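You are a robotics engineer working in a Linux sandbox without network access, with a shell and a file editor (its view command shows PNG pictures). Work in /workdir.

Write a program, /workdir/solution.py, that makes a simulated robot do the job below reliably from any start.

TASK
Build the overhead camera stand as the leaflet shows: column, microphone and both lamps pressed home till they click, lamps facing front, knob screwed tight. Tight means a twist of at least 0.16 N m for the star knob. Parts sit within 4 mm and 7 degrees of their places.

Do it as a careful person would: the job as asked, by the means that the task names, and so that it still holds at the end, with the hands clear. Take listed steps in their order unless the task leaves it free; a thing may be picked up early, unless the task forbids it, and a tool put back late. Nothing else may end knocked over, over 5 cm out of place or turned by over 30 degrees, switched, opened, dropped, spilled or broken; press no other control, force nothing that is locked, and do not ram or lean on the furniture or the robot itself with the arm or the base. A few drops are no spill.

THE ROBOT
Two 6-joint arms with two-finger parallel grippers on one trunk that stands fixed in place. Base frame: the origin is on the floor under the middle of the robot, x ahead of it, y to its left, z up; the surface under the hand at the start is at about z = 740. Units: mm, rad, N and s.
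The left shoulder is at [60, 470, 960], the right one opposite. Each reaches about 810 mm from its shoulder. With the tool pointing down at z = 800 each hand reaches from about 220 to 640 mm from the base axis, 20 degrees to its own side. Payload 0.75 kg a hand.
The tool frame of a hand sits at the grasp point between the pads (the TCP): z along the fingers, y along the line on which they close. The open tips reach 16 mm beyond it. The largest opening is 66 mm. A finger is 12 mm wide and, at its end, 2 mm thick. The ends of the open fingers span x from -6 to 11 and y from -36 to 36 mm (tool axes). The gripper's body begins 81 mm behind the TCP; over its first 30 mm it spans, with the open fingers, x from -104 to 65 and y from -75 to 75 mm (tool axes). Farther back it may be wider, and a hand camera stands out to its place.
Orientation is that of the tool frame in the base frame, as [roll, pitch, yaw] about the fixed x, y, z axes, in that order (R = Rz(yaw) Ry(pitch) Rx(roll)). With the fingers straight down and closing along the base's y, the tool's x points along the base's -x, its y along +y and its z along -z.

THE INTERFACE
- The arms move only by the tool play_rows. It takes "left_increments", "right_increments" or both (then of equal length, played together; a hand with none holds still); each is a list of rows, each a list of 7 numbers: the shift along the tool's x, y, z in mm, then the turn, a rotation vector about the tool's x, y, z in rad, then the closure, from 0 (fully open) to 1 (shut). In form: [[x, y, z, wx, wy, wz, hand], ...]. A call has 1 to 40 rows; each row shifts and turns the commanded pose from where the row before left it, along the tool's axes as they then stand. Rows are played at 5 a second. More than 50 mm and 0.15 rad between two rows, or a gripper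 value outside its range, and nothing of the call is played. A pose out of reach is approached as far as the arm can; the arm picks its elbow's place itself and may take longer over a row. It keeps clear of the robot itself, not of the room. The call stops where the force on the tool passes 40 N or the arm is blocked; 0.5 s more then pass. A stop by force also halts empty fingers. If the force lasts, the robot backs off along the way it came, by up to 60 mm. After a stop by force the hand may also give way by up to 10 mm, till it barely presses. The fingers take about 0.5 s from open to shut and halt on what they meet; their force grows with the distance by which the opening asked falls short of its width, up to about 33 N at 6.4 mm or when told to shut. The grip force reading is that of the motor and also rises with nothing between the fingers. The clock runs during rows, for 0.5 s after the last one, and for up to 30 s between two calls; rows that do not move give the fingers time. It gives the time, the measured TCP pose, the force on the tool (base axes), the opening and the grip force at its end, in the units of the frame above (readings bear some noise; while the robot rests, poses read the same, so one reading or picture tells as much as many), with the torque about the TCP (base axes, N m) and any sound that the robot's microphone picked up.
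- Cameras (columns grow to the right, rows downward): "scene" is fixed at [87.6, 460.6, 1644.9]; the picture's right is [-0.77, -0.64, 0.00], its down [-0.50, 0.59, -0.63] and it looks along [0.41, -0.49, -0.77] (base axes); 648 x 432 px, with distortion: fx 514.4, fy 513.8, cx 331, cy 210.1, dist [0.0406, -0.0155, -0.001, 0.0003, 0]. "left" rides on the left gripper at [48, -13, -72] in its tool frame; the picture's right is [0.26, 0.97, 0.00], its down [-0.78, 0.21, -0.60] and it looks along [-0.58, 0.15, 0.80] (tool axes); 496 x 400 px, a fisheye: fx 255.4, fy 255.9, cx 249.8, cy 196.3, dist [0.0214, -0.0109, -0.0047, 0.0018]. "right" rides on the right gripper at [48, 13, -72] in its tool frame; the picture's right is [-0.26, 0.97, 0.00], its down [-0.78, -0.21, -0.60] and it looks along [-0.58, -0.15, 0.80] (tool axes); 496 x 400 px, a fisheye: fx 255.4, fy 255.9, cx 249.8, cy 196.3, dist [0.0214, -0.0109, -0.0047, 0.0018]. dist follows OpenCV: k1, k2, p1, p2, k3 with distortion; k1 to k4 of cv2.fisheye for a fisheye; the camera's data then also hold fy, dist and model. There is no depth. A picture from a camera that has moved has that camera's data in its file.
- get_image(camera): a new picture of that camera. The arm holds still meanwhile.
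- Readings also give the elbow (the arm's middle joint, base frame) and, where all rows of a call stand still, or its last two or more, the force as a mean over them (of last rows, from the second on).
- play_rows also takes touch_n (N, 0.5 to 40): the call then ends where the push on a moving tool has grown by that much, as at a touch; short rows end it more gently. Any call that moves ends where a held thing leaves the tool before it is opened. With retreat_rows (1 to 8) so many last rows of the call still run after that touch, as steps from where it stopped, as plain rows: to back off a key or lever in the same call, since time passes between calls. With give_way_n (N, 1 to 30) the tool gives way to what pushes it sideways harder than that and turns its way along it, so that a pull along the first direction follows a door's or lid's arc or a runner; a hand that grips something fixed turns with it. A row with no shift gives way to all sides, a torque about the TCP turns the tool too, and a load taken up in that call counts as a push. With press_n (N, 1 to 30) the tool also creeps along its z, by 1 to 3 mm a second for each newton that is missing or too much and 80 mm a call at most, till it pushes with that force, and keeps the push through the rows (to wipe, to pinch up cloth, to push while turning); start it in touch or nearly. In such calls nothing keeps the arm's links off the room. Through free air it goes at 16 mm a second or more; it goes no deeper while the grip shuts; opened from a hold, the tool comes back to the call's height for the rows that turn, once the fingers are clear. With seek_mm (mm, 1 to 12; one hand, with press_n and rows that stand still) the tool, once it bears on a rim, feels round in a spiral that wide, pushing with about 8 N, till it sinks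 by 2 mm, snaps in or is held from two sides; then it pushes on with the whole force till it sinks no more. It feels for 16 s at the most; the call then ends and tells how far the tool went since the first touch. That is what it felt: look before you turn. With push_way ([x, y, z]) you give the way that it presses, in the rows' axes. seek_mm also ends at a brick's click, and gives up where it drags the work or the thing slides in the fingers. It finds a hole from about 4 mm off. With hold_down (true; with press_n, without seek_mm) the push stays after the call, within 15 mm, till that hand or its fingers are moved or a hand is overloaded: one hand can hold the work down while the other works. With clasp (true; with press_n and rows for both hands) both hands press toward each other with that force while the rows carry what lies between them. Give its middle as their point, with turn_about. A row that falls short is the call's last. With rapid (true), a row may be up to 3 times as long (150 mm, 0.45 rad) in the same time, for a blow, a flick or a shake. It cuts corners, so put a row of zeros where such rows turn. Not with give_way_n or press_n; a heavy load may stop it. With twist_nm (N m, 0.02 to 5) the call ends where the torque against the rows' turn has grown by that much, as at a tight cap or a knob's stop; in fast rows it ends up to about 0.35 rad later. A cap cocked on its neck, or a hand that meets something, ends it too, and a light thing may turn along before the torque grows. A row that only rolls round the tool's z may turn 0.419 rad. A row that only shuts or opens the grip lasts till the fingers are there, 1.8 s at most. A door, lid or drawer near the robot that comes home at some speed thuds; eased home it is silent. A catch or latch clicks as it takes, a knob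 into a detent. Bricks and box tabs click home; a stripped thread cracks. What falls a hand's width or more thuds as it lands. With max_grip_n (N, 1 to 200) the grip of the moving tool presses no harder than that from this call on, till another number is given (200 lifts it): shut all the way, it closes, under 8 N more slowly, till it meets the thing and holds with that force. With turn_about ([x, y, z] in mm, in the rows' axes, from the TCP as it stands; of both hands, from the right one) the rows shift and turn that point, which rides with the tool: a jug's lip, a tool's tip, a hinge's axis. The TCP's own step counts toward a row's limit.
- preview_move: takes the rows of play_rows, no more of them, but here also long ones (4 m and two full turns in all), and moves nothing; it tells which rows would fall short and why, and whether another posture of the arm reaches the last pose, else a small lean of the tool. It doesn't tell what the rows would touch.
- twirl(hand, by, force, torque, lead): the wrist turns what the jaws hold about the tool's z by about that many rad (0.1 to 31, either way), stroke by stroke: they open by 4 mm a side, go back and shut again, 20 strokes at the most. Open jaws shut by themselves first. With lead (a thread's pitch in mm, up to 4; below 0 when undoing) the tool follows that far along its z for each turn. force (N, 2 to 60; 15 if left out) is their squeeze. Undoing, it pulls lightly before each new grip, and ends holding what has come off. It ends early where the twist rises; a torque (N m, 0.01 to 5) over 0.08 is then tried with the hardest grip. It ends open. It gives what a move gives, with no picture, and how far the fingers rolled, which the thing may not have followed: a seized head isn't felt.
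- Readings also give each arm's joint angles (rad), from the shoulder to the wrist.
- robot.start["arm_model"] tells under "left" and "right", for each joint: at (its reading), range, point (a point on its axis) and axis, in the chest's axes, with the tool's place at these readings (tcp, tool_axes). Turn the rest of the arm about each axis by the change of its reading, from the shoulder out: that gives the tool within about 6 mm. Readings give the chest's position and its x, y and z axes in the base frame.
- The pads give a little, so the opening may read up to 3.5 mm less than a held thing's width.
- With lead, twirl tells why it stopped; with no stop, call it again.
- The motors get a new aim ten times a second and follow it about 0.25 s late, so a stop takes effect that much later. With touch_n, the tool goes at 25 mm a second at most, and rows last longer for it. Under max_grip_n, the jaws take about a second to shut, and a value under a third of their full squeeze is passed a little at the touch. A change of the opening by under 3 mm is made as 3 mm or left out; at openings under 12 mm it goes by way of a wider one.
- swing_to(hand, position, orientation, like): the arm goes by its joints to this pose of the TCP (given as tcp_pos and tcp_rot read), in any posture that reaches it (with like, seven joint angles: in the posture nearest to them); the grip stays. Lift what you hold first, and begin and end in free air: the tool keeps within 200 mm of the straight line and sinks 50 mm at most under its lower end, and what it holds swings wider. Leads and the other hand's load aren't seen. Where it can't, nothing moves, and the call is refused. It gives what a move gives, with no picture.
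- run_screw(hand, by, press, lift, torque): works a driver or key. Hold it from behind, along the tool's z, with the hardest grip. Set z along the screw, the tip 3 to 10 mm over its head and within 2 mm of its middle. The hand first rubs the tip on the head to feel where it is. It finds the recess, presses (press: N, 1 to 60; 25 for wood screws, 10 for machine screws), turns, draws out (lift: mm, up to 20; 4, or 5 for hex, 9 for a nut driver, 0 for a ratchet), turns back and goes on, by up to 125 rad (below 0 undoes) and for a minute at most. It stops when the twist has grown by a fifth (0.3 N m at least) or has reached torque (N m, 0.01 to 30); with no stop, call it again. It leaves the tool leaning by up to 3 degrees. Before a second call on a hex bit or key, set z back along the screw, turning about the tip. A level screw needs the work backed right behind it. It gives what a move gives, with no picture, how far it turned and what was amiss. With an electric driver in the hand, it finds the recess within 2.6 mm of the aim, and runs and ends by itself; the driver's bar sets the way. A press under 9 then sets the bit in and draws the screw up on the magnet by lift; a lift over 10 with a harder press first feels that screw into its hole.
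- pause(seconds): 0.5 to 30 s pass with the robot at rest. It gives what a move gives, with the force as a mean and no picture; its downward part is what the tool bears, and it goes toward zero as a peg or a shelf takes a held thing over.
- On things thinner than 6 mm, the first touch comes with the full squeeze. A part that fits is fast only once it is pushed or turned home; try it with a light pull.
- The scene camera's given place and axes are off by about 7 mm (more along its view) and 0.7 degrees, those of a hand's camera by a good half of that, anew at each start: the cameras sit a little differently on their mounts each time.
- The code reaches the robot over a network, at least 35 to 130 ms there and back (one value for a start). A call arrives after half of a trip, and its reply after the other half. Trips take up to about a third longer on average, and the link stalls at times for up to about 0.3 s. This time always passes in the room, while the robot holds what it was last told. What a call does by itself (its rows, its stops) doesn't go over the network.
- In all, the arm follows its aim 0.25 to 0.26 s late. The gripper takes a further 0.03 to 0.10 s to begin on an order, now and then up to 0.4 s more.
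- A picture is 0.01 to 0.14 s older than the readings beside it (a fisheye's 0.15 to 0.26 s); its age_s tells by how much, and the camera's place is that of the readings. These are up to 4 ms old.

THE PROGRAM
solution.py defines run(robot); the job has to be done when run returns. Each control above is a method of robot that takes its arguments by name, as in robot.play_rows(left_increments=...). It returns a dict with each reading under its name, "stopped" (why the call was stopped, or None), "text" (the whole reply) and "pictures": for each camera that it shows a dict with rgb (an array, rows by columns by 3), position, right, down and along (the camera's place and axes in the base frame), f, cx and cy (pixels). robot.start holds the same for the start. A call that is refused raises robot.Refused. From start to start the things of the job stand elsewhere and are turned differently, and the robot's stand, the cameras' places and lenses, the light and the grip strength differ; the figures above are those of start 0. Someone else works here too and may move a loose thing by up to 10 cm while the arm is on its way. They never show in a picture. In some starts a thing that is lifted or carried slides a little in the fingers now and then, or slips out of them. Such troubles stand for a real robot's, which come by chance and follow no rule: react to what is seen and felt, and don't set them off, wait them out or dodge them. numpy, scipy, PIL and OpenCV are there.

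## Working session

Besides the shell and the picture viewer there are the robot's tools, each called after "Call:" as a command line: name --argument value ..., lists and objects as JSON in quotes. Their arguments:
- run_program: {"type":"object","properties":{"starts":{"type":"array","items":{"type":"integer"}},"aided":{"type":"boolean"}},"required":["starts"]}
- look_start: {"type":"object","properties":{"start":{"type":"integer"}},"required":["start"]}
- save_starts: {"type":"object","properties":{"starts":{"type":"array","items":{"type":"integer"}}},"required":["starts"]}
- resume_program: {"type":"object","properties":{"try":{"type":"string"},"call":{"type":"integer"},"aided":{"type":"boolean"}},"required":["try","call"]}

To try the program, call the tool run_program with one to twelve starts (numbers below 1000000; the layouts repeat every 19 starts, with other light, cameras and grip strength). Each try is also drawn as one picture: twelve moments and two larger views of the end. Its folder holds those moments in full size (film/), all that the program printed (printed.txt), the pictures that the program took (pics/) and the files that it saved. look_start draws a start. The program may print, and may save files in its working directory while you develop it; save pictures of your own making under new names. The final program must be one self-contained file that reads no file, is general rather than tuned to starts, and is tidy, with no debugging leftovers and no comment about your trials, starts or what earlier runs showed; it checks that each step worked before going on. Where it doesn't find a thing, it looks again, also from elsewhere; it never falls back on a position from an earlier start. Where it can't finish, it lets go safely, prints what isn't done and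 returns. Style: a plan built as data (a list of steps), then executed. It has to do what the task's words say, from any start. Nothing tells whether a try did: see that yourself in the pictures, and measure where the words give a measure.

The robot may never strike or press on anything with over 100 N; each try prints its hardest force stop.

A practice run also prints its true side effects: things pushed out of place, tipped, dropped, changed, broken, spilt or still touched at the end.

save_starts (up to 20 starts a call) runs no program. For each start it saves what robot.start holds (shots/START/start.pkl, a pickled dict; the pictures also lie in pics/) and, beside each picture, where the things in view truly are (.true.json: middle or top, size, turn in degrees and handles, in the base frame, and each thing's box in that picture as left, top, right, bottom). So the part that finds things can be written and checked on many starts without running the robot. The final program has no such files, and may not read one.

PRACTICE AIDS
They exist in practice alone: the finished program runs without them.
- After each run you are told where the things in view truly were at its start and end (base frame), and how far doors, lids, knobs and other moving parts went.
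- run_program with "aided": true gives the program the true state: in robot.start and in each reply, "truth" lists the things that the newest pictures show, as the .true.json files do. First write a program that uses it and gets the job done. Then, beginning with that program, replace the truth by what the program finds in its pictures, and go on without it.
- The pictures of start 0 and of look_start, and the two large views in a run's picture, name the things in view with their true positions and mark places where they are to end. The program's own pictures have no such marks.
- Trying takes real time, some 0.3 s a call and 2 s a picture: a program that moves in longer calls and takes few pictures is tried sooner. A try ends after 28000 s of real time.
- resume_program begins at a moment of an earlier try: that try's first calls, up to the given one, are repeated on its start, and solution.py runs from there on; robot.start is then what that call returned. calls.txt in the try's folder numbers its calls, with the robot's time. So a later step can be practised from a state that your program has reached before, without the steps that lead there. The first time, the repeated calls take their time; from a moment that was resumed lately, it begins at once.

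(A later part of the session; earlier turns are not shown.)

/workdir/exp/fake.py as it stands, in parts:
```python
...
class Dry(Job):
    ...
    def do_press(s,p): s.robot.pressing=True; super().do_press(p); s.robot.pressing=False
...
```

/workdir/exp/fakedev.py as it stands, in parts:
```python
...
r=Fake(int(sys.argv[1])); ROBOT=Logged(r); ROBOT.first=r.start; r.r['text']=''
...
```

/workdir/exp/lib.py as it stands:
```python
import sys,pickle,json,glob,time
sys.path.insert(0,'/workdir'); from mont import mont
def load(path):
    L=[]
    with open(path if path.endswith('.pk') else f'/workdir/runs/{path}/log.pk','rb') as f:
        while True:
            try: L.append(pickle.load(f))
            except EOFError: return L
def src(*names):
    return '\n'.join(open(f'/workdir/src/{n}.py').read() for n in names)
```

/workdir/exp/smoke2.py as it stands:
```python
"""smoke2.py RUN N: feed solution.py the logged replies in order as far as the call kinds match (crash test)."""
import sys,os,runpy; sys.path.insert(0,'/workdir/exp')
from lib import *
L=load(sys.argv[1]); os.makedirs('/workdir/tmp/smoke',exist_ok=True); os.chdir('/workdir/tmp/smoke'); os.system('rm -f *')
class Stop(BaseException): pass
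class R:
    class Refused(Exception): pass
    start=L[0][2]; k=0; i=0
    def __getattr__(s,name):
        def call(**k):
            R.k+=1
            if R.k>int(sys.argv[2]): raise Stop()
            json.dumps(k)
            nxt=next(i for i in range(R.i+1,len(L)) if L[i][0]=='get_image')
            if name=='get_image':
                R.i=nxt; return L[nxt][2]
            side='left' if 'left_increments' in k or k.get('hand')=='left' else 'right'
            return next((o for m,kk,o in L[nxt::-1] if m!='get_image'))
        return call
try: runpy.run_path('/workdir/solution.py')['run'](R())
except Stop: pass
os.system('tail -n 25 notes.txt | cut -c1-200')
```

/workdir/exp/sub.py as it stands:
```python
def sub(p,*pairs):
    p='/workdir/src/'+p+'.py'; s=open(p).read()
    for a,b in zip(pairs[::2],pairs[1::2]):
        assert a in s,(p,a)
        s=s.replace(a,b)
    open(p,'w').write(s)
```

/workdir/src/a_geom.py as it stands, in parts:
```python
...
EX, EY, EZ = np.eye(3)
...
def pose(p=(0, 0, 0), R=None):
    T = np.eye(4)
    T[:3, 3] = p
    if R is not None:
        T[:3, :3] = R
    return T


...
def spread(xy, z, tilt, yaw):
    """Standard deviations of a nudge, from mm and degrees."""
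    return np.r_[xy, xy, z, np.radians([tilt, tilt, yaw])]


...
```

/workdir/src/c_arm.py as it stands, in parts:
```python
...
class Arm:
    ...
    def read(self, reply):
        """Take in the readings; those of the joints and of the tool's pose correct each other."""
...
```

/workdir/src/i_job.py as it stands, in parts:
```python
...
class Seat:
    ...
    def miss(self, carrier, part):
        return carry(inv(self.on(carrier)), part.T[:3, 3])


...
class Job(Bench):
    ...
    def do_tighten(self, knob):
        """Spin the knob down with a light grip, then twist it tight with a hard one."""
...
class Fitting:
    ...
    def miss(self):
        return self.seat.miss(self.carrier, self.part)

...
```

```bash
cd /workdir; cat src/g_plan.py; cat src/x_dev.py
```

```text
# ---------------------------------------------------------------- planning
STAND_OFF, LIFT, BERTH, WRIST_REACH = 45.0, 32.0, 28.0, 588.0
LEAFLET_SLOPE = 0.4


def backed(T, distance):
    """Tool poses drawn back along the fingers."""
    return T @ pose((0, 0, -distance))


def raised(T, height):
    return pose((0, 0, height)) @ T


def strain(arm, *poses):
    """How awkward the worst of some tool poses is for an arm; inf where one is out of reach."""
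    costs = []
    for T in poses:
        q = arm.solve(T)
        room, lean = arm.room(q), np.arccos(np.clip(-T[..., 2, 2], -1, 1))
        cost = 1.6 * lean ** 2 + 1.5 * ramp(room, 0.3, 0) ** 2 + 0.1 * q[..., 5] ** 2 + 0.1 * q[..., 3] ** 2
        costs.append(np.where(room < 0, np.inf, cost + 0.8 * np.maximum(T[..., 2, 0], 0)))
    return np.max(costs, axis=0)


def paced(arm, path, step):
    """Joint angles spread along a path, so that the tool starts and ends gently."""
    places = np.array([arm.chain(q)[0][:3, 3] for q in path])
    lengths = np.maximum(np.abs(np.diff(path, axis=0)).max(1) / 0.1,
                         np.linalg.norm(np.diff(places, axis=0), axis=1) / step)
    way = np.r_[0, np.cumsum(lengths + 1e-6)]
    count = int(1.15 * way[-1] + 2 * min(way[-1], 1)) + 1
    shares = (1 - np.cos(np.arange(1, count + 1) * np.pi / count)) / 2
    return np.stack([np.interp(shares * way[-1], way, joint) for joint in path.T], 1)


def crowding(room):
    """The cost of having only so much room."""
    return np.inf if room < 1.5 else float(2.5 * ramp(room, 10, 1.5) ** 2)


def holds(kind, T):
    """The ways of gripping a part that lies at T, each with the tool's pose in the part's axes."""
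    up, found = T[2, :3], []
    for rank, (axes, width, centre) in enumerate(GRIPS[kind]):
        if axes != 'r':
            across = [sign * {'x': EX, 'y': EY}[axis] for axis in axes for sign in (-1, 1)]
        elif abs(up[2]) > 0.97:
            across = [twin[:3, 0] for twin in twins(kind)]
        else:
            across = [turn(EZ, roll) @ unit(np.cross(EZ, up)) * sign for roll in (0, -15, 15, -30, 30) for sign in (-1, 1)]
        for y in [y for y in across if abs(y @ up) < 0.72]:
            for lean in np.arange(-64, 65, 8):
                z = turn(y, lean) @ unit((up @ y) * y - up)
                R = np.c_[np.cross(y, z), y, z]
                found.append(SimpleNamespace(tool=pose(centre - R @ PAD, R), width=width, centre=np.array(centre),
                                             round=axes == 'r', cost=0.35 * rank + abs(y @ up)))
    return found


class Planner(Belief):
    """Finds grips and ways that keep the hand clear of what is known to be on the bench."""

    leaflet = np.inf, -np.inf

    def clearance(self, points, bodies):
        """How far some points keep from the table, the leaflet and these bodies, up to 40 mm."""
        x, y, z = points.T
        ahead = np.maximum(self.leaflet[0] + LEAFLET_SLOPE * (z - TABLE) - x, y - self.leaflet[1])
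        least = min(40.0, z.min() - TABLE, ahead.min())
        for shape, T in bodies:
            local = carry(inv(T), points)
            near = ((local > shape.bounds[0] - least) & (local < shape.bounds[1] + least)).all(1)
            if near.any():
                least = min(least, shape.distance(local[near]).min())
        return least

    def room(self, arm, opening, poses, bodies):
        """The hand's clearance in these poses; its body is given a wider berth than its fingers."""
        points = hand_points(round(opening), arm.outward)
        parts = ((points[points[:, 2] > -45], 0.0), (points[points[:, 2] <= -45], 3.0))
        return min(self.clearance(np.vstack([carry(T, part) for T in poses]), bodies) - berth for part, berth in parts)

    def way(self, arm, goal):
        """Joint angles that take the hand, and what it holds, up, across and down to a pose."""
        start, bodies = arm.T, self.bodies(arm.load)
        points = hand_points(round(arm.width), arm.outward)[::2]
        if arm.load:
            points = np.vstack([points, carry(arm.load.local, arm.load.shape.skin)])

        def climb(T, level):
            poses = np.array([raised(T, h) for h in np.linspace(0, max(level - T[2, 3], 0), 6)])
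            wrist = poses[:, :3, 3] - WRIST_TO_TCP * T[:3, 2] - arm.shoulder
            reach = max(WRIST_REACH, norm(wrist[0]))
            over = np.linalg.norm(wrist[:, :2], axis=1) - np.sqrt(np.maximum(reach ** 2 - wrist[:, 2] ** 2, 0))
            poses[:, :2, 3] -= np.maximum(over, 0)[:, None] * unit(wrist[:, :2])
            return np.clip(arm.solve(poses), JOINT_LOW + arm.offset - 0.1, JOINT_HIGH + arm.offset + 0.05)

        def least(path):
            return min(self.clearance(carry(arm.chain(q)[0], points), bodies) for q in path)

        best, low = (-np.inf,), min(start[2, 3], goal[2, 3])
        for level in np.arange(low, max(low + 1, 1130), 25):
            up, down = climb(start, level), climb(goal, level)[::-1]
            across = np.linspace(up[-1], down[0], int(np.abs(down[0] - up[-1]).max() / 0.03) + 3)
            over, ends = least(across), least([*up[1:], *down[:-1]])
            merit = min(over / BERTH, 1) + min(ends / 6, 1)
            if merit > best[0] + 0.02:
                best = merit, min(over, ends), (up, across, down)
            if over >= BERTH and ends > min(5, least([up[0], down[-1]]) - 1):
                break
        if best[1] < -4:
            raise Trouble('there is no clear way')
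        return np.vstack([paced(arm, leg, step) for leg, step in zip(best[2], (20, 26 if arm.load else 34, 20))])

    def viewpoint(self, point, distance, arms, unlike=()):
        """An arm and a pose from which its camera sees a point well, and otherwise than from some poses."""
        turns = np.array([facing(heading, lean) for heading in range(-150, 151, 15) for lean in range(-20, 51, 10)])
        options = []
        for arm, extra in product(arms, (0, 50, 100)):
            sight = arm.mount[:3, 3] + (distance + extra) * unit(np.array([16, 0, 32]) - arm.mount[:3, 3])
            poses = np.array([pose(point - R @ sight, R) for R in turns])
            cost = strain(arm, poses) + extra / 70 + 0.15 * np.abs(arm.solve(poses) - arm.joints).sum(1)
            for T in unlike:
                cost += 3 * ramp(unit(poses[:, :3, 3] - point) @ unit(T[:3, 3] - point), 0.8, 1.0)
            options += [(c, arm, T) for c, T in zip(cost, poses) if np.isfinite(c)]
        for _, arm, T in sorted(options, key=lambda option: option[0]):
            if self.room(arm, WIDEST, [T], self.bodies()) > 25:
                return arm, T
        return None, None

    def best_pose(self, poses, opening, arms, bodies, rise=0.0):
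        """The arm and the pose among some that is easiest to take up, coming from behind or above."""
        options = [(c + 0.03 * np.abs(arm.solve(T) - arm.joints).sum(), arm, T) for arm in arms
                   for c, T in zip(strain(arm, poses, raised(poses, rise)), poses) if np.isfinite(c)]
        best = (np.inf, None, None)
        for cost, arm, T in sorted(options, key=lambda option: option[0])[:150]:
            if cost < best[0]:
                cost += crowding(self.room(arm, opening, [T, raised(T, rise)], bodies))
                best = min(best, (cost, arm, T), key=lambda option: option[0])
        return best[1:]

    def plan_move(self, part, start, seats, rise, falls=(0,), lift=LIFT):
        """The best arm, grip and seat for taking a part from a pose to one of some seats, or None."""
        others, options = self.bodies(part), []
        flip = pose(2 * part.shape.bounds.mean(0) * EZ, turn(EX, 180))
        for lying in [start, start @ flip][:1 + (part.kind in REVERSIBLE)]:
            ways = holds(part.kind, lying)
            tools = np.array([way.tool for way in ways]).reshape(-1, 4, 4)
            picks, places = lying @ tools, np.array(seats)[:, None] @ tools
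            for arm in self.arms:
                q = arm.solve(picks)
                cost = strain(arm, picks, raised(picks, lift), backed(picks, STAND_OFF)) + [way.cost for way in ways]
                cost = cost + 0.03 * np.abs(q - arm.joints).sum(1) + 0.05 * np.abs(arm.solve(places) - q).sum(2)
                cost += 1.3 * strain(arm, places, raised(places, rise), backed(places, 30))
                options += [(cost[i, j], arm, lying, ways[j], seats[i]) for i, j in np.argwhere(np.isfinite(cost))]
        best, at_pick, tried = None, {}, 0
        for cost, arm, lying, way, seat in sorted(options, key=lambda option: option[0]):
            if tried > 300 or best and cost > best.cost:
                break
            if (arm, id(way)) not in at_pick:
                at_pick[arm, id(way)] = self.rate_pick(arm, part, lying, way, others)
            extra, opening = at_pick[arm, id(way)]
            if cost + extra < (best.cost if best else np.inf):
                tried, T = tried + 1, seat @ way.tool
                cost += extra + self.rate_release(arm, T, way.width, falls, others)[0]
                cost += 1.5 * self.blind(arm, raised(T, rise), raised(seat, rise - 14)[:3, 3], others)
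                if cost < (best.cost if best else np.inf):
                    best = SimpleNamespace(cost=cost, arm=arm, lying=lying, hold=way, seat=seat, opening=opening)
        return best

    def blind(self, arm, T, point, bodies):
        """Whether something stands between a hand's camera and a point."""
        eye = carry(T, arm.mount[:3, 3])
        return any(shape.hit(carry(inv(U), eye), [point - eye] @ U[:3, :3]).min() < 0.8 for shape, U in bodies)

    def rate_release(self, arm, T, width, falls, others):
        """What it costs to let a part go at a tool pose, or from one of some heights above it, and that height."""
        best = np.inf, 0.0
        for fall in falls:
            room = self.room(arm, width + 9, [backed(raised(T, fall), d) for d in (0, 15, 30)], others)
            best = min(best, (crowding(room) + fall / 25, fall))
            if room > 9:
                break
        return best

    def rate_pick(self, arm, part, lying, way, others):
        """What it costs to take a part in some way, and how far to open the fingers for it."""
        shut = carry(way.tool, hand_points(round(way.width + 2), arm.outward))
        if part.shape.distance(shut).min() < 0.2:
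            return np.inf, None
        T = lying @ way.tool
        poses = [backed(T, d) for d in (0, 15, 30, STAND_OFF)]
        return min((crowding(self.room(arm, opening, poses, others)) + extra, opening)
                   for opening, extra in ((min(way.width + 16, WIDEST), 0.0), (way.width + 9, 0.4)))

    def spots(self, part):
        """Free places on the table where a part can be put down: some between the arms, some near the part."""
        left, right = [t.T[:2, 3] for t in self.things if t.kind == 'board']
        front, bodies, spots = min(left[0], right[0]), self.bodies(part), []
        grid = product(np.arange(max(front - 170, 260), front + 200, 20), np.arange(right[1] - 190, left[1] + 190, 20))
        ring = np.array([[0, 0, 0], *[twin[:3, 0] for twin in twins('knob')]]) * (part.shape.size / 2 + 12)
        free = [np.array([x, y, TABLE]) for x, y in grid if self.clearance(ring + (x, y, TABLE + 16), bodies) > 15.9]
        for ends in [[arm.shoulder for arm in self.arms]] * 3 + [[part.middle]] * 3:
            spots += sorted(free, key=lambda spot: max(norm(spot - end) for end in ends))[:1]
            free = [spot for spot in free if norm(spot - spots[-1]) > 70]
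        return spots

    def rests(self, part):
        return [flat(*spot, yaw) @ stance for spot in self.spots(part)
                for number, stance in enumerate(stances(part.kind))
                for yaw in (range(0, 360, 45) if number or HABITS[part.kind][0] else [0])]

    def plan_detour(self, part, seats, rise, falls):
        """A first move that puts a part down so that a second can take it to its seat, or None."""
        best = None
        for rest in self.rests(part):
            first = self.plan_move(part, part.T, [rest @ twin for twin in twins(part.kind)], 30)
            if first and (not best or first.cost < best.cost):
                second = self.plan_move(part, first.seat, seats, rise, falls)
                first.cost += second.cost + 0.5 * (tilt_of(rest) > 10) if second else np.inf
                if first.cost < (best.cost if best else np.inf):
                    best = first
        return best

    def plan_rest(self, arm):
        """Where an arm can put down what it holds: upright if it may be, or else back where it was."""
        part = arm.load
        rests = [rest @ twin for rest in self.rests(part) for twin in twins(part.kind)]
        hanging = pose(R=facing(0)) @ part.local
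        hanging = raised(hanging, TABLE - carry(hanging, part.shape.skin)[:, 2].min())
        rests = np.array(rests + [shifted(hanging, (*spot[:2], 0)) for spot in self.spots(part)]).reshape(-1, 4, 4)
        poses = rests @ inv(part.local)
        costs = strain(arm, poses, raised(poses, 30)) + 1 - rests[:, 2, 2] + 5 * (np.abs(rests[:, 2, :3]).max(1) < 0.99)
        for i in np.argsort(costs):
            if costs[i] == np.inf:
                break
            if self.rate_release(arm, poses[i], arm.width, (0, 5), self.bodies(part))[0] < np.inf:
                return rests[i]
        return part.origin




# ---------------------------------------------------------------- development only
import pickle, time, traceback, os, sys
np.set_printoptions(precision=1, suppress=True, linewidth=200)
ROBOT, JOB, DRAW = None, None, True


class Logged:
    def __init__(self, robot):
        self.robot, self.start, self.Refused, self.n, self.last = robot, robot.start, robot.Refused, 0, robot.start
        self.f = open('log.pk', 'wb')
        pickle.dump(('start', None, robot.start), self.f)

    def __getattr__(self, name):
        if name.startswith('__'):

        def call(**k):
            o = getattr(self.robot, name)(**k)
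            self.n += 1
            self.last = dict(self.last, **o)
            pickle.dump((name, k, o), self.f)
            self.f.flush()
            extra = [l[:230] for l in o['text'].split('\n') if not l.startswith(('clock', 'left', 'right_', 'right j', 'chest', 'taken', 'truth', 'stops so'))]
            if extra:
                note('   <', name, *extra)
            return o
        return call


def note(*a):
    head = f"[{ROBOT.n} {ROBOT.last.get('clock', 0):.0f}s]" if ROBOT else ''
    with open('notes.txt', 'a') as f:
        print(head, *[np.round(b, 2) if isinstance(b, (float, np.floating)) else b for b in a], file=f)


def six(T):
    return f'{T[:3, 3]} t{tilt_of(T):.1f} y{yaw_of(T):.1f}'


def overlay(v, bodies, zoom=1.5):
    im = (255 * (v.rgb[..., ::-1] / 255.) ** .7).astype(np.uint8)
    im = cv2.resize(im, None, fx=zoom, fy=zoom, interpolation=cv2.INTER_CUBIC)
    for i, (s, T) in enumerate(bodies):
        for u in v.marks(s, T, v.in_line(s, T, bodies[:i] + bodies[i + 1:]), 6).uv:
            cv2.circle(im, tuple(np.rint((u + .5) * zoom * 4 - 2).astype(int)), 2, (0, 255, 0), -1, cv2.LINE_AA, 2)
    return cv2.rotate(im, cv2.ROTATE_180)


def hook(cls, name, before=None, after=None):
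    old = getattr(cls, name)

    def new(self, *a, **k):
        if before:
            before(self, *a, **k)
        r = old(self, *a, **k)
        if after:
            after(self, r, *a, **k)
        return r
    setattr(cls, name, new)


def dump_state(job, start):
    def ref(x):
        if isinstance(x, Arm): return ('@arm', x.side)
        if isinstance(x, Thing): return ('@thing', x.name)
        if type(x) is list: return [ref(y) for y in x]
        return x
    skip = ('robot', 'shape', 'slot', 'things', 'arms', 'parts', 'boards', 'base')
    plain = lambda o: {k: ref(v) for k, v in vars(o).items() if k not in skip}
    start = {k: v for k, v in start.items() if k not in ('text', 'truth')}
    start['text'] = ''
    start['pictures'] = {k: dict(v, rgb=np.zeros((8, 8, 3), np.uint8)) for k, v in start['pictures'].items()}
    return dict(start=start, job=plain(job), arms=[plain(a) for a in job.arms], things=[plain(t) for t in job.things])


def load_state(robot):
    import base64, zlib
    st = pickle.loads(zlib.decompress(base64.b64decode(STATE)))
    job = Job(SimpleNamespace(start=st['start']))
    def deref(x):
        if type(x) is tuple and x and isinstance(x[0], str) and x[0] == '@arm': return next(a for a in job.arms if a.side == x[1])
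        if type(x) is tuple and x and isinstance(x[0], str) and x[0] == '@thing': return next(t for t in job.things if t.name == x[1])
        if type(x) is list: return [deref(y) for y in x]
        return x
    for o, d in [(job, st['job']), *zip(job.arms, st['arms']), *zip(job.things, st['things'])]:
        vars(o).update({k: deref(v) for k, v in d.items()})
    for o in [job, *job.arms]:
        o.robot = robot
    robot.first = st['start']
    return job


TRUE = {'base': 'camera stand base', 'battery': 'battery pack', 'boom': 'camera boom', 'camera': 'small camera', 'column': 'square column', 'lamp': 'little lamp', 'knob': 'star knob'}
CUR = [None]


def truth_of(t):
    return min([x for x in ROBOT.last.get('truth') or [] if x['name'] == TRUE.get(t.kind, t.kind)], key=lambda x: norm(x['centre'] - t.middle), default=None)


def after_look(job, v, arm, *w):
    out = [f'stand {v.stand:.2f}' + ' BELIED' * bool(v.belied)] if v.stand else ['BELIED'] if v.belied else []
    for t in dict.fromkeys([*w, *[arm.load] * bool(arm.load)]):
        f = v.fits.get(t)
        s = f'{t.name} ' + (f'{f.edges:.2f}*{f.agree:.2f} s{f.surprise:.0f}' if f else 'NONE')
        if t.name == CUR[0] and t.name in SEATS:
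            c = job.parts[SEATS[t.name].carrier]
            rel = inv(SEATS[t.name].on(c)) @ t.T
            if norm(rel[:2, 3]) < 25:
                s += f' miss{rel[:3, 3]} t{tilt_of(rel):.1f} y{wrap(yaw_of(rel), 360 / (HABITS[t.kind][0] or 360)):.1f}'
                a, b = truth_of(t), truth_of(c)
                if a and b:
                    s += f" ERR{(t.middle - c.middle - np.array(a['centre']) + b['centre']) @ c.T[:3, :3]} tt{a['tilt']}/{b['tilt']}"
            if t is arm.load:
                s += f' h{carry(t.local, t.pivot)}'
        out.append(s)
    note('look', arm.side[0], '; '.join(out))
    if DRAW:
        cv2.imwrite(f'v{ROBOT.n:04d}.jpg', overlay(v, job.bodies()), [1, 88])


def show_move(job, m, part, *a, **k):
    P, S = m.lying @ m.hold.tool, getattr(m, 'seat', m.lying) @ m.hold.tool
    note('took', part.name, m.arm.side, f'cost {m.cost:.1f} w{m.hold.width} c{m.hold.centre} open{m.opening} lean {180 - tilt_of(P):.0f}/{180 - tilt_of(S):.0f} read w{m.arm.width}', six(m.lying))


def after_follow(arm, r, path, free=True, **k):
    if not free or not r:
        T, f = arm.chain(path[-1])[0], sys._getframe(2)
        while f.f_code.co_name in ('glide', 'new'):
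            f = f.f_back
        if f.f_code.co_name != 'shift' or not r:
            fit = FIT[0] if FIT[0] and FIT[0].part is arm.load else None
            note('  ', f.f_code.co_name, 'short', gap(T, arm.T)[:3], 'F', np.array(ROBOT.last.get(arm.side + '_mean force', ROBOT.last[arm.side + '_wrist_force'])), *(['miss', fit.miss] if fit else []))


def after_roll(arm, r, *a, **k):
    if k:
        knob = truth_of(JOB.parts['knob'])
        note('   roll', r, k['twist_nm'], f'q6 {arm.q[5]:.2f} w{arm.width}', arm.T[:3, 3], 'Tz', ROBOT.last[arm.side + '_ft_torque'][2], knob and (knob['centre'][2], knob['yaw']))


def before_attempt(job, action, *a):
    global JOB
    JOB = job
    name = action.__name__
    note('==', name, *[getattr(p, 'name', '') for p in a if isinstance(p, Thing)], f'cpu {time.process_time():.0f}')
    if name.startswith('do_'):
        CUR[0] = a[0].name
        job.step = name[3:], a[0].name
        pickle.dump(dump_state(job, ROBOT.first), open(f'state{ROBOT.n:04d}.pk', 'wb'))


def loud(job, action, *a):
    before_attempt(job, action, *a)
    try:
        action(*a)
    except (Trouble, ValueError) as trouble:
        note('TROUBLE', trouble, traceback.format_exc() if isinstance(trouble, ValueError) else '')
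        print('Trouble:', CUR[0], str(trouble)[:60])
        return False
    return True


FIT = [None]
Job.attempt = loud
hook(Bench, 'look', after=after_look)
hook(Bench, 'take', after=show_move)
hook(Arm, 'follow', after=after_follow)
hook(Arm, 'roll', after=after_roll)
hook(Fitting, 'run', before=lambda f, t: FIT.__setitem__(0, f))
hook(Belief, 'choose', after=lambda j, r, t, *a, **k: note('  choose', t.name, float(r), (six(t.T) if t.root is not j.base or t is j.base else f'at{SEATS[t.name].miss(t.parent, t)} t{tilt_of(t.local):.1f} y{yaw_of(t.local):.1f}') if r else ''))
hook(Bench, 'search', before=lambda j, p, *a: note('SEARCH', p.name))
hook(Bench, 'survey', after=lambda j, r: note('offsets', *[a.offset * 1000 for a in j.arms], *[gap(a.mount, a.bracket)[:3] for a in j.arms], 'leaflet', j.leaflet))
hook(Job, 'do_site', after=lambda j, r, b: note('base at', six(j.base.T), j.stand_cost(j.base.T[None])))
plain_run = run


def run(robot):
    global ROBOT
    ROBOT = Logged(robot)
    ROBOT.first = robot.start
    try:
        if 'STATE' in globals():
            job = load_state(ROBOT)
            print('undone', job.execute(PLAN[PLAN.index(job.step):][:STEPS]))
            job.clear_off()
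        else:
            plain_run(ROBOT)
        note('END')
    except Exception as e:
        note(traceback.format_exc())
        print('CRASH', CUR[0], repr(e)[:150])
```

```bash
cd /workdir/exp; (OMP_NUM_THREADS=1 timeout 550 python3 fake.py 0 10 14 2>&1 | tail -40); nproc; free -g
```

```text
0 22s r2382 c278 l94  [531. -23.] ba:L4(40,40) ba:R3(24,24) ba:R3(8,8)->[347.6 -36.8] c0.0 y-87 ba:R0(0,0) co:L1(16,16) shsp:L3(16,16)f30 laba:L2(16,16)w36f18 lela:L0(0,0) rila:L7(-24,-24)<4> losp:L1(16,16) bo:R1(0,0)w36 kn:R0(0,0) FAIL Trouble('the knob does not come tight')
10 21s r2348 c275 l94  [548. -14.] ba:R5(40,40) ba:L2(32,32) ba:L1(8,8)->[375.6  57.6] c0.7 y-91 ba:R0(16,16) co:L1(16,16) shsp:L4(32,32)f6 laba:L1(0,0)w31f12 lela:L0(0,0) rila:L1(16,16) losp:L1(16,16) bo:R2(32,32)w31 kn:R1(24,24) FAIL Trouble('the knob does not come tight')
14 33s r2391 c279 l96  [550. -35.] ba:R4(48,48) ba:R3(24,24)->[390.2 -40.7] c3.9 y-90 ba:R0(8,8) co:L1(24,24) shsp:L4(32,32)f6 laba:L2(24,24)w36f12 lela:L0(0,0) rila:L3(8,8)DETOUR rila:R2(32,32) losp:L2(32,32) bo:R1(8,8)w36 kn:R0(8,8) FAIL Trouble('the knob does not come tight')
2
               total        used        free      shared  buff/cache   available
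Mem:               3           0           3           0           0           3
Swap:              0           0           0
```

```bash
cd /workdir/exp; cat fake.py; cat fakedev.py; cat summ.py; cat ../dev.sh ../build.sh ../nt.sh
```

```text
from lib import *
exec(src('a_geom','b_shape','c_arm','d_view','e_parts','f_world','g_plan','h_job','i_job'))
np.set_printoptions(precision=1,suppress=True,linewidth=200)
KIND={'camera stand base':'base','battery pack':'battery','camera boom':'boom','small camera':'camera','square column':'column','little lamp':'lamp','star knob':'knob','boom parts board':'right','column parts board':'left','short spacer':0,'long spacer':0,'lamp bar':0,'counterweight':0,'microphone':0}
def layout(s):
    D={}
    L=[t for f in glob.glob(f'/workdir/shots/{s}/**/*.true.json',recursive=True) for j in [json.load(open(f))] for t in (j if isinstance(j,list) else j.get('things',j.get('truth')))]
    for r in glob.glob('/workdir/runs/008_*'):
        if int(r.split('start')[-1])%19==s and s in(1,10): L+=[t for n,k,o in load(r+'/log.pk') for t in o.get('truth',[])]
    for t in L:
        if t['name'] in KIND: D[KIND[t['name']] or t['name']]=t
    return D
class Fake:
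    class Refused(Exception): pass
    def __init__(s,n):
        s.start=pickle.load(open(f'/workdir/shots/{n}/start.pkl','rb')); s.r=dict(s.start); s.rows=s.calls=0; s.w=0; s.rolls=0
        s.arms={a:Arm(s,a) for a in('left','right')}; s.T={a:s.arms[a].T for a in s.arms}
    def play_rows(s,**k):
        s.calls+=1; s.r['stopped']=None
        for a,arm in s.arms.items():
            for r in k.get(a+'_increments',[]):
                assert norm(r[:3])<=50 and (norm(r[3:6])<=0.15 or norm(r[:5])==0 and abs(r[5])<0.419),r
                s.rows+=1; s.T[a]=s.T[a]@pose(r[:3],rot(r[3:6])); s.r[a+'_grip_width']=max(66*(1-r[6]),s.w)
            s.r[a+'_tcp_pos']=s.T[a][:3,3]; s.r[a+'_tcp_rot']=Rotation.from_matrix(s.T[a][:3,:3]).as_euler('xyz')
            s.r[a+'_joint angles']=np.insert(arm.solve(s.T[a])*np.where([1,0,0,1,0,1],-arm.outward,1),2,0)
        if 'twist_nm' in k:
            s.rolls+=1
            if s.rolls>8: s.r['stopped']='torque'
        s.r['heard']='snap' if s.pressing else ''; json.dumps(k); return s.r
    pressing=False
    def swing_to(s,**k): json.dumps(k); return dict(s.r,stopped=None)
    def twirl(s,**k): return dict(s.r,stopped='twist')
Arm.lead=lambda s,q,sense:np.zeros(6)
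Arm.give=lambda s,f:np.zeros(6)
class Dry(Job):
    def survey(s):
        D=layout(s.n)
        if 'left' not in D: D['left']=dict(centre=[D['right']['centre'][0]+30,D['right']['centre'][1]+520,0],yaw=-90)
        for k,b in s.boards.items(): s.put(b,flat(*D[k]['centre'][:2],740,D[k]['yaw']),np.ones(6))
        s.put(s.base,flat(*D['base']['centre'][:2],740,D['base']['yaw']),np.ones(6))
        for n,(kind,side,nest) in NESTS.items():
            T=s.boards[side].T@pose(nest); t=D.get(kind); p=s.parts[n]
            if t and kind in('battery','knob','counterweight','short spacer','long spacer','microphone'):
                R=turn(EZ,t['yaw'] if not 30<t['tilt']<50 else 0)@turn(EX,t['tilt']); T=pose(t['centre']-R@p.shape.bounds.mean(0),R)
                if t['tilt']>5: T=shifted(T,EZ*(s.floor(np.array([t['centre']],float))[0]-carry(T,p.shape.skin)[:,2].min()))
            s.put(p,T,np.ones(6))
        s.leaflet=max([s.boards['right'].T[0,3]+135]+[carry(t.T,t.shape.skin)[:,0].max()+10 for t in s.things if t.T[1,3]<0]),s.boards['right'].T[1,3]+320
        for a in s.arms: s.park(a)
        if s.mod: s.mod(s)
        s.out+=f' {s.base.T[:2,3]}'
    def do_site(s,b): super().do_site(b); s.out+=f'->{s.base.T[:2,3]} c{s.stand_cost(s.base.T[None])[0]:.1f} y{yaw_of(s.base.T):.0f}'
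    def do_press(s,p): s.robot.pressing=True; super().do_press(p); s.robot.pressing=False
    def look(s,arm,*w): s.looks+=1; return SimpleNamespace(fits={t:1 for t in s.things},belied=False,stand=1,T=arm.T)
    def choose(s,*a): return 1
    def search(s,p): pass
    def find_front(s,p): pass
    def attempt(s,f,*a):
        f(*a); return True
    def way(s,arm,goal):
        path=super().way(arm,goal); pts=hand_points(round(arm.width),arm.outward); B=s.bodies(arm.load)
        if arm.load: pts=np.vstack([pts,carry(arm.load.local,arm.load.shape.skin)])
        c=min(s.clearance(carry(arm.chain(q)[0],pts),B) for q in path)
        if c<4: s.out+=f'<{c:.0f}>'
        return path
    def close_on(s,part,move):
        s.robot.w=move.hold.width; r=super().close_on(part,move)
        P,S=move.lying@move.hold.tool,getattr(move,'seat',move.lying)@move.hold.tool
        sg=lambda T:(180-tilt_of(T))*(-1 if T[2,0]>0 else 1)
        s.out+=f' {part.name[:2]+part.name.split()[-1][:2]*(" " in part.name)}:{move.arm.side[0].upper()}{move.cost:.0f}({sg(P):.0f},{sg(S):.0f})'+(f'w{move.hold.width:.0f}' if part.kind in('microphone','boom','lamp bar') else '')
        return r
    def set_down(s,*a): s.out+='DETOUR'; super().set_down(*a)
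    def let_go(s,*a): super().let_go(*a); s.robot.w=0
_d=Fitting.depth
def depth(f):
    d=_d(f)
    if d>f.seat.rest: f.bench.out+=f'f{d:.0f}'
    return d
Fitting.depth=depth
def dry(n,mod=None,plan=PLAN):
    t0=time.time(); r=Fake(n); j=Dry(r); j.n=n; j.looks=0; j.out=''; j.robot=r; j.mod=mod
    try: j.execute(plan); j.clear_off()
    except Exception as e:
        j.out+=' FAIL '+repr(e)
        if not isinstance(e,Trouble): import traceback; traceback.print_exc()
    print(n,f'{time.time()-t0:.0f}s r{r.rows} c{r.calls} l{j.looks}',j.out,flush=True); return j
if __name__=='__main__':
    for n in map(int,sys.argv[1:]): dry(n)
"""dry run with the dev hooks on (crash test)"""
import os,sys; sys.path.insert(0,'/workdir/exp')
exec(open('/workdir/exp/fake.py').read().split("if __name__")[0])
os.makedirs('/workdir/tmp/smoke',exist_ok=True); os.chdir('/workdir/tmp/smoke'); os.system('rm -f *')
exec(src('x_dev'))
r=Fake(int(sys.argv[1])); ROBOT=Logged(r); ROBOT.first=r.start; r.r['text']=''
j=Dry(ROBOT); j.n=int(sys.argv[1]); j.looks=0; j.out=''; j.robot=r; j.mod=None
Dry.attempt=loud
print(j.execute(PLAN)); os.system('tail -n 5 notes.txt | cut -c1-200; grep -c TROUBLE notes.txt')
"""summ.py RUNPREFIX [all]: compact table per step; only odd steps unless all"""
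import re,sys,glob,numpy as np
for r in sorted(glob.glob('/workdir/runs/'+sys.argv[1]+'*')):
    T=open(r+'/notes.txt').read(); out=[]
    blocks=re.split(r'(?m)^(?=\[\d+ \d+s\] == )',T)
    for b,nb in zip(blocks[1:],blocks[2:]):
        m=re.match(r'\[(\d+) (\d+)s\] == (.*) cpu',b); n=re.match(r'\[(\d+) (\d+)s\]',nb)
        name=m[3].replace('do_','').replace('new','site'); dt=int(n[2])-int(m[2])
        if name.startswith('park'): continue
        st=[float(x) for x in re.findall(r'stand ([\d.]+)',b)]
        err=[np.abs(np.array(x.split(),float)[:2]).max() for x in re.findall(r'ERR\[([^\]]*)\]',b)]
        c=dict(took=len(re.findall(r'\] took',b)),run=len(re.findall(r' run short',b)),stir=b.count('stir short'),search=b.count('SEARCH'),stop=len(re.findall(r'stopped in row(?!.*torque grew)',b)),thud=b.count('thud'),pop=b.count('pop'),left=b.count('left the tool'),bel=b.count('BELIED'))
        ch=[float(x) for x in re.findall(r'choose \D+ ([\d.]+) at',b)]
        f=[f'{k}{v}' for k,v in c.items() if v>{'took':1+3*name.startswith('site'),'run':1,'stir':1}.get(k,0)]
        if st and min(st)<0.55: f.append(f'stand{min(st)}')
        if err and max(err)>2.0: f.append(f'err{max(err):.1f}')
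        if ch and ch[-1]<0.5 and 'column' not in name: f.append(f'conf{ch[-1]}')
        if name.startswith('press') and not re.search('snap|click',b) and dt>1: f.append('NOCLICK')
        f+=['TROUBLE:'+x[:40] for x in re.findall(r'TROUBLE (.*)',b)]
        if f or len(sys.argv)>2: out.append(f"{name}@{m[1]}({dt}s {' '.join(f)})")
    print(r.split('_')[-1],'; '.join(out)[:1500])
#!/bin/bash
cd /workdir; ./build.sh solution.py a_geom b_shape c_arm d_view e_parts f_world g_plan h_job i_job x_dev "$@"; mkdir -p vers; cp solution.py vers/$(printf %03d $((10#$(ls runs | tail -1 | cut -c1-3)+1))).py
#!/bin/bash
# build.sh OUT parts...
out=$1; shift; cd /workdir; for p in "$@"; do cat src/$p.py; done > $out; python3 -m py_compile $out && wc -l $out
#!/bin/bash
# nt.sh RUN FROM TO : compact notes between two patterns
sed -n "/$2/,/$3/p" /workdir/runs/$1/notes.txt | sed -E 's/base [0-9.*]+ sh[0-9.]+ s[0-9]+;? ?//; s/ sh[0-9.]+ s([0-9]+)/ s\1/g; s/\[ +/[/g; s/  +/ /g; s/ [0-9]+s\]/]/; s/ \(the readings are from.*//; s/hand(\[[^]]*\]).*/h\1/' | cut -c1-${4:-190}
```

```bash
cd /workdir; grep -rh "twist_nm\|torque" runs/015_*/notes.txt | cut -c1-260 | head -12; grep -h "roll" runs/015_start23/notes.txt | cut -c1-200 | tail -12
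```

```text
[360 742s]    < play_rows stopped in row 16 (right hand): the torque grew by the amount asked; the commanded pose is now the measured one
[370 771s]    < twirl fingers rolled: 0.122 strokes: 2 stopped: the twist at the wrist rose to the torque asked for
[383 789s]    < play_rows stopped in row 3 (right hand): the torque grew by the amount asked; the commanded pose is now the measured one
[393 847s]    < twirl fingers rolled: 0.0 strokes: 2 stopped: the twist at the wrist rose to the torque asked for
[402 903s]    < twirl fingers rolled: 0.0 strokes: 2 stopped: the twist at the wrist rose to the torque asked for
[411 961s]    < twirl fingers rolled: 0.314 strokes: 2 stopped: the twist at the wrist rose to the torque asked for
[421 1017s]    < twirl fingers rolled: 0.0 strokes: 2 stopped: the twist at the wrist rose to the torque asked for
[430 1074s]    < twirl fingers rolled: 0.0 strokes: 2 stopped: the twist at the wrist rose to the torque asked for
[441 1132s]    < twirl fingers rolled: 0.0 strokes: 2 stopped: the twist at the wrist rose to the torque asked for
[454 1155s]    < play_rows stopped in row 2 (right hand): the torque grew by the amount asked; the commanded pose is now the measured one
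[465 1187s]    < twirl fingers rolled: 0.0 strokes: 2 stopped: the twist at the wrist rose to the torque asked for
[383 784s]    < play_rows stopped in row 16 (right hand): the torque grew by the amount asked; the commanded pose is now the measured one
[343 678s]    roll True q6 2.09 w34.6 [362.6 -57.  942.4] [-0.03, 0.06, 0.03] [0.9, 1.3, 0.2] ([367.0, -61.0, 927.0], 46.0)
[347 689s]    roll True q6 2.09 w34.8 [362.5 -56.5 942.7] [-0.14, 0.19, 0.06] [2.5, 3.5, 4.4] ([367.0, -61.0, 926.0], 167.0)
[351 702s]    roll True q6 2.08 w34.4 [361.9 -56.5 945.4] [0.01, 0.02, 0.02] [-0.6, -0.1, 0.2] ([367.0, -61.0, 925.0], -73.0)
[355 712s]    roll True q6 2.09 w34.0 [362.3 -56.3 945.7] [-0.19, 0.29, 0.07] [1.5, 0.0, 4.2] ([367.0, -61.0, 924.0], 50.0)
[359 723s]    roll True q6 2.09 w33.9 [362.1 -56.  946.6] [-0.22, 0.3, 0.05] [1.4, 1.9, 3.8] ([367.0, -61.0, 923.0], 171.0)
[371 751s]    roll True q6 2.08 w34.8 [362.7 -56.8 939.4] [-0.2, 0.23, 0.07] [2.2, 3.6, 2.3] ([367.0, -61.0, 923.0], -69.0)
[375 762s]    roll True q6 2.08 w34.6 [362.1 -57.  937.8] [-0.07, 0.15, 0.05] [1.2, 3.0, -0.2] ([367.0, -61.0, 922.0], 52.0)
[379 773s]    roll True q6 2.08 w34.6 [362.8 -57.2 939. ] [0.09, 0.05, 0.08] [-2.0, -2.5, -0.1] ([367.0, -61.0, 921.0], 173.0)
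[383 784s]    roll False q6 1.96 w34.6 [362.6 -57.  937.8] [-0.03, -0.05, -0.22] [1.5, 0.6, 0.6] ([367.0, -61.0, 920.0], -57.0)
[394 816s]    < twirl fingers rolled: 0.122 strokes: 2 stopped: the twist at the wrist rose to the torque asked for
```

```bash
cd /workdir/exp; cat > /tmp/e.py <<'E'
from sub import sub
sub('i_job', "pose(seat.place + 3 * EZ), spread(0.5, 3, 0.5, 20)", "pose(seat.place + 2 * EZ), spread(0.5, 3, 0.5, 20)",
 "seat.miss(knob.parent, knob)[2] < 3:", "seat.miss(knob.parent, knob)[2] < 3.5:")
E
cat sub.py; PYTHONPATH=. python3 /tmp/e.py; (OMP_NUM_THREADS=1 timeout 550 python3 fake.py 0 3 2>&1 | tail -40) & (OMP_NUM_THREADS=1 python3 fakedev.py 5 2>&1 | tail); wait
```

```text
def sub(p,*pairs):
    p='/workdir/src/'+p+'.py'; s=open(p).read()
    for a,b in zip(pairs[::2],pairs[1::2]):
        assert a in s,(p,a)
        s=s.replace(a,b)
    open(p,'w').write(s)
[559 0s]    < play_rows 
[559 0s] TROUBLE the knob does not come tight 
[559 0s] == recover cpu 30
5
Trouble: knob the knob does not come tight
Trouble: knob the knob does not come tight
Trouble: knob the knob does not come tight
Trouble: knob the knob does not come tight
Trouble: knob the knob does not come tight
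[('tighten', 'knob'), ('fit', 'counterweight'), ('fit', 'microphone'), ('press', 'microphone'), ('fit', 'camera')]
0 15s r2382 c278 l94  [531. -23.] ba:L4(40,40) ba:R3(24,24) ba:R3(8,8)->[347.6 -36.8] c0.0 y-87 ba:R0(0,0) co:L1(16,16) shsp:L3(16,16)f30 laba:L2(16,16)w36f18 lela:L0(0,0) rila:L7(-24,-24)<4> losp:L1(16,16) bo:R1(0,0)w36 kn:R0(0,0) FAIL Trouble('the knob does not come tight')
3 22s r2269 c267 l91  [503.  17.] ba:L3(32,32) ba:L3(16,16)->[343.9  29.2] c0.1 y-90 ba:R0(0,0) co:L0(0,0) shsp:L2(8,8)f30 laba:L1(0,0)w31f12 lela:L0(0,0) rila:L2(24,24)<3> losp:L0(8,8) bo:R1(16,16)w31 kn:R0(16,16) FAIL Trouble('the knob does not come tight')
```

```bash
cd /workdir/exp; python3 - <<'E'
s=open('fake.py').read()
s=s.replace("s.calls+=1; s.r['stopped']=None\n","s.calls+=1; s.r['stopped']=None\n        if 'twist_nm' in k and s.rolls>=8: k={a:(b[:2] if 'incr' in a else b) for a,b in k.items()}\n")
open('fake.py','w').write(s)
E
(OMP_NUM_THREADS=1 timeout 550 python3 fake.py 0 3 2>&1 | tail -40) & (OMP_NUM_THREADS=1 python3 fakedev.py 5 2>&1 | tail); wait
```

```text
[559 0s]    < play_rows 
[559 0s] TROUBLE the knob does not come tight 
[559 0s] == recover cpu 30
5
Trouble: knob the knob does not come tight
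Trouble: knob the knob does not come tight
Trouble: knob the knob does not come tight
Trouble: knob the knob does not come tight
Trouble: knob the knob does not come tight
[('tighten', 'knob'), ('fit', 'counterweight'), ('fit', 'microphone'), ('press', 'microphone'), ('fit', 'camera')]
0 23s r2382 c278 l94  [531. -23.] ba:L4(40,40) ba:R3(24,24) ba:R3(8,8)->[347.6 -36.8] c0.0 y-87 ba:R0(0,0) co:L1(16,16) shsp:L3(16,16)f30 laba:L2(16,16)w36f18 lela:L0(0,0) rila:L7(-24,-24)<4> losp:L1(16,16) bo:R1(0,0)w36 kn:R0(0,0) FAIL Trouble('the knob does not come tight')
3 21s r2269 c267 l91  [503.  17.] ba:L3(32,32) ba:L3(16,16)->[343.9  29.2] c0.1 y-90 ba:R0(0,0) co:L0(0,0) shsp:L2(8,8)f30 laba:L1(0,0)w31f12 lela:L0(0,0) rila:L2(24,24)<3> losp:L0(8,8) bo:R1(16,16)w31 kn:R0(16,16) FAIL Trouble('the knob does not come tight')
```

```bash
cd /workdir/exp; python3 - <<'E'
s=open('fake.py').read()
s=s.replace("    def do_press(s,p)","    def do_tighten(s,p): s.robot.w=34; super().do_tighten(p); s.robot.w=0\n    def do_press(s,p)")
open('fake.py','w').write(s)
E
(OMP_NUM_THREADS=1 timeout 550 python3 fake.py 0 3 2>&1 | tail -40) & (OMP_NUM_THREADS=1 python3 fakedev.py 5 2>&1 | tail); wait
```

```text
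[314 0s]    < play_rows 
[315 0s]    < play_rows 
[316 0s]    < play_rows 
[317 0s]    < play_rows 
[318 0s]    < play_rows 
0
[]
0 26s r2723 c324 l108  [531. -23.] ba:L4(40,40) ba:R3(24,24) ba:R3(8,8)->[347.6 -36.8] c0.0 y-87 ba:R0(0,0) co:L1(16,16) shsp:L3(16,16)f30 laba:L2(16,16)w36f18 lela:L0(0,0) rila:L7(-24,-24)<4> losp:L1(16,16) bo:R1(0,0)w36 kn:R0(0,0) co:R1(8,8) mi:R0(0,0)w22 ca:R1(0,0)
3 18s r2631 c315 l105  [503.  17.] ba:L3(32,32) ba:L3(16,16)->[343.9  29.2] c0.1 y-90 ba:R0(0,0) co:L0(0,0) shsp:L2(8,8)f30 laba:L1(0,0)w31f12 lela:L0(0,0) rila:L2(24,24)<3> losp:L0(8,8) bo:R1(16,16)w31 kn:R0(16,16) co:R2(24,24) mi:R1(8,8)w22 ca:R1(0,0)
```

```bash
cd /workdir; ./dev.sh; cd exp; OMP_NUM_THREADS=1 timeout 500 python3 smoke2.py 015_start23 26 2>&1 | tail -5
```

```text
2377 solution.py
[22 43s]   choose counterweight 0.57 [ 516.4 -452.5  746.8] t41.8 y-16.0
[22 43s]   choose microphone 0.53 [ 426.5 -357.7  765.5] t86.0 y82.9
[22 43s] offsets [-13.1   0.1  -0.6  59.5  42.1 -37.3] [ 4.8 -8.1  9.5 13.6 -8.9  4.2] [-1.1 -1.1 -3. ] [-5.9  1.1  4.1] leaflet [604.3  -5.2]
[22 43s] == new base cpu 6
[25 61s] look r stand 0.81; base 0.81*0.98 s3
```

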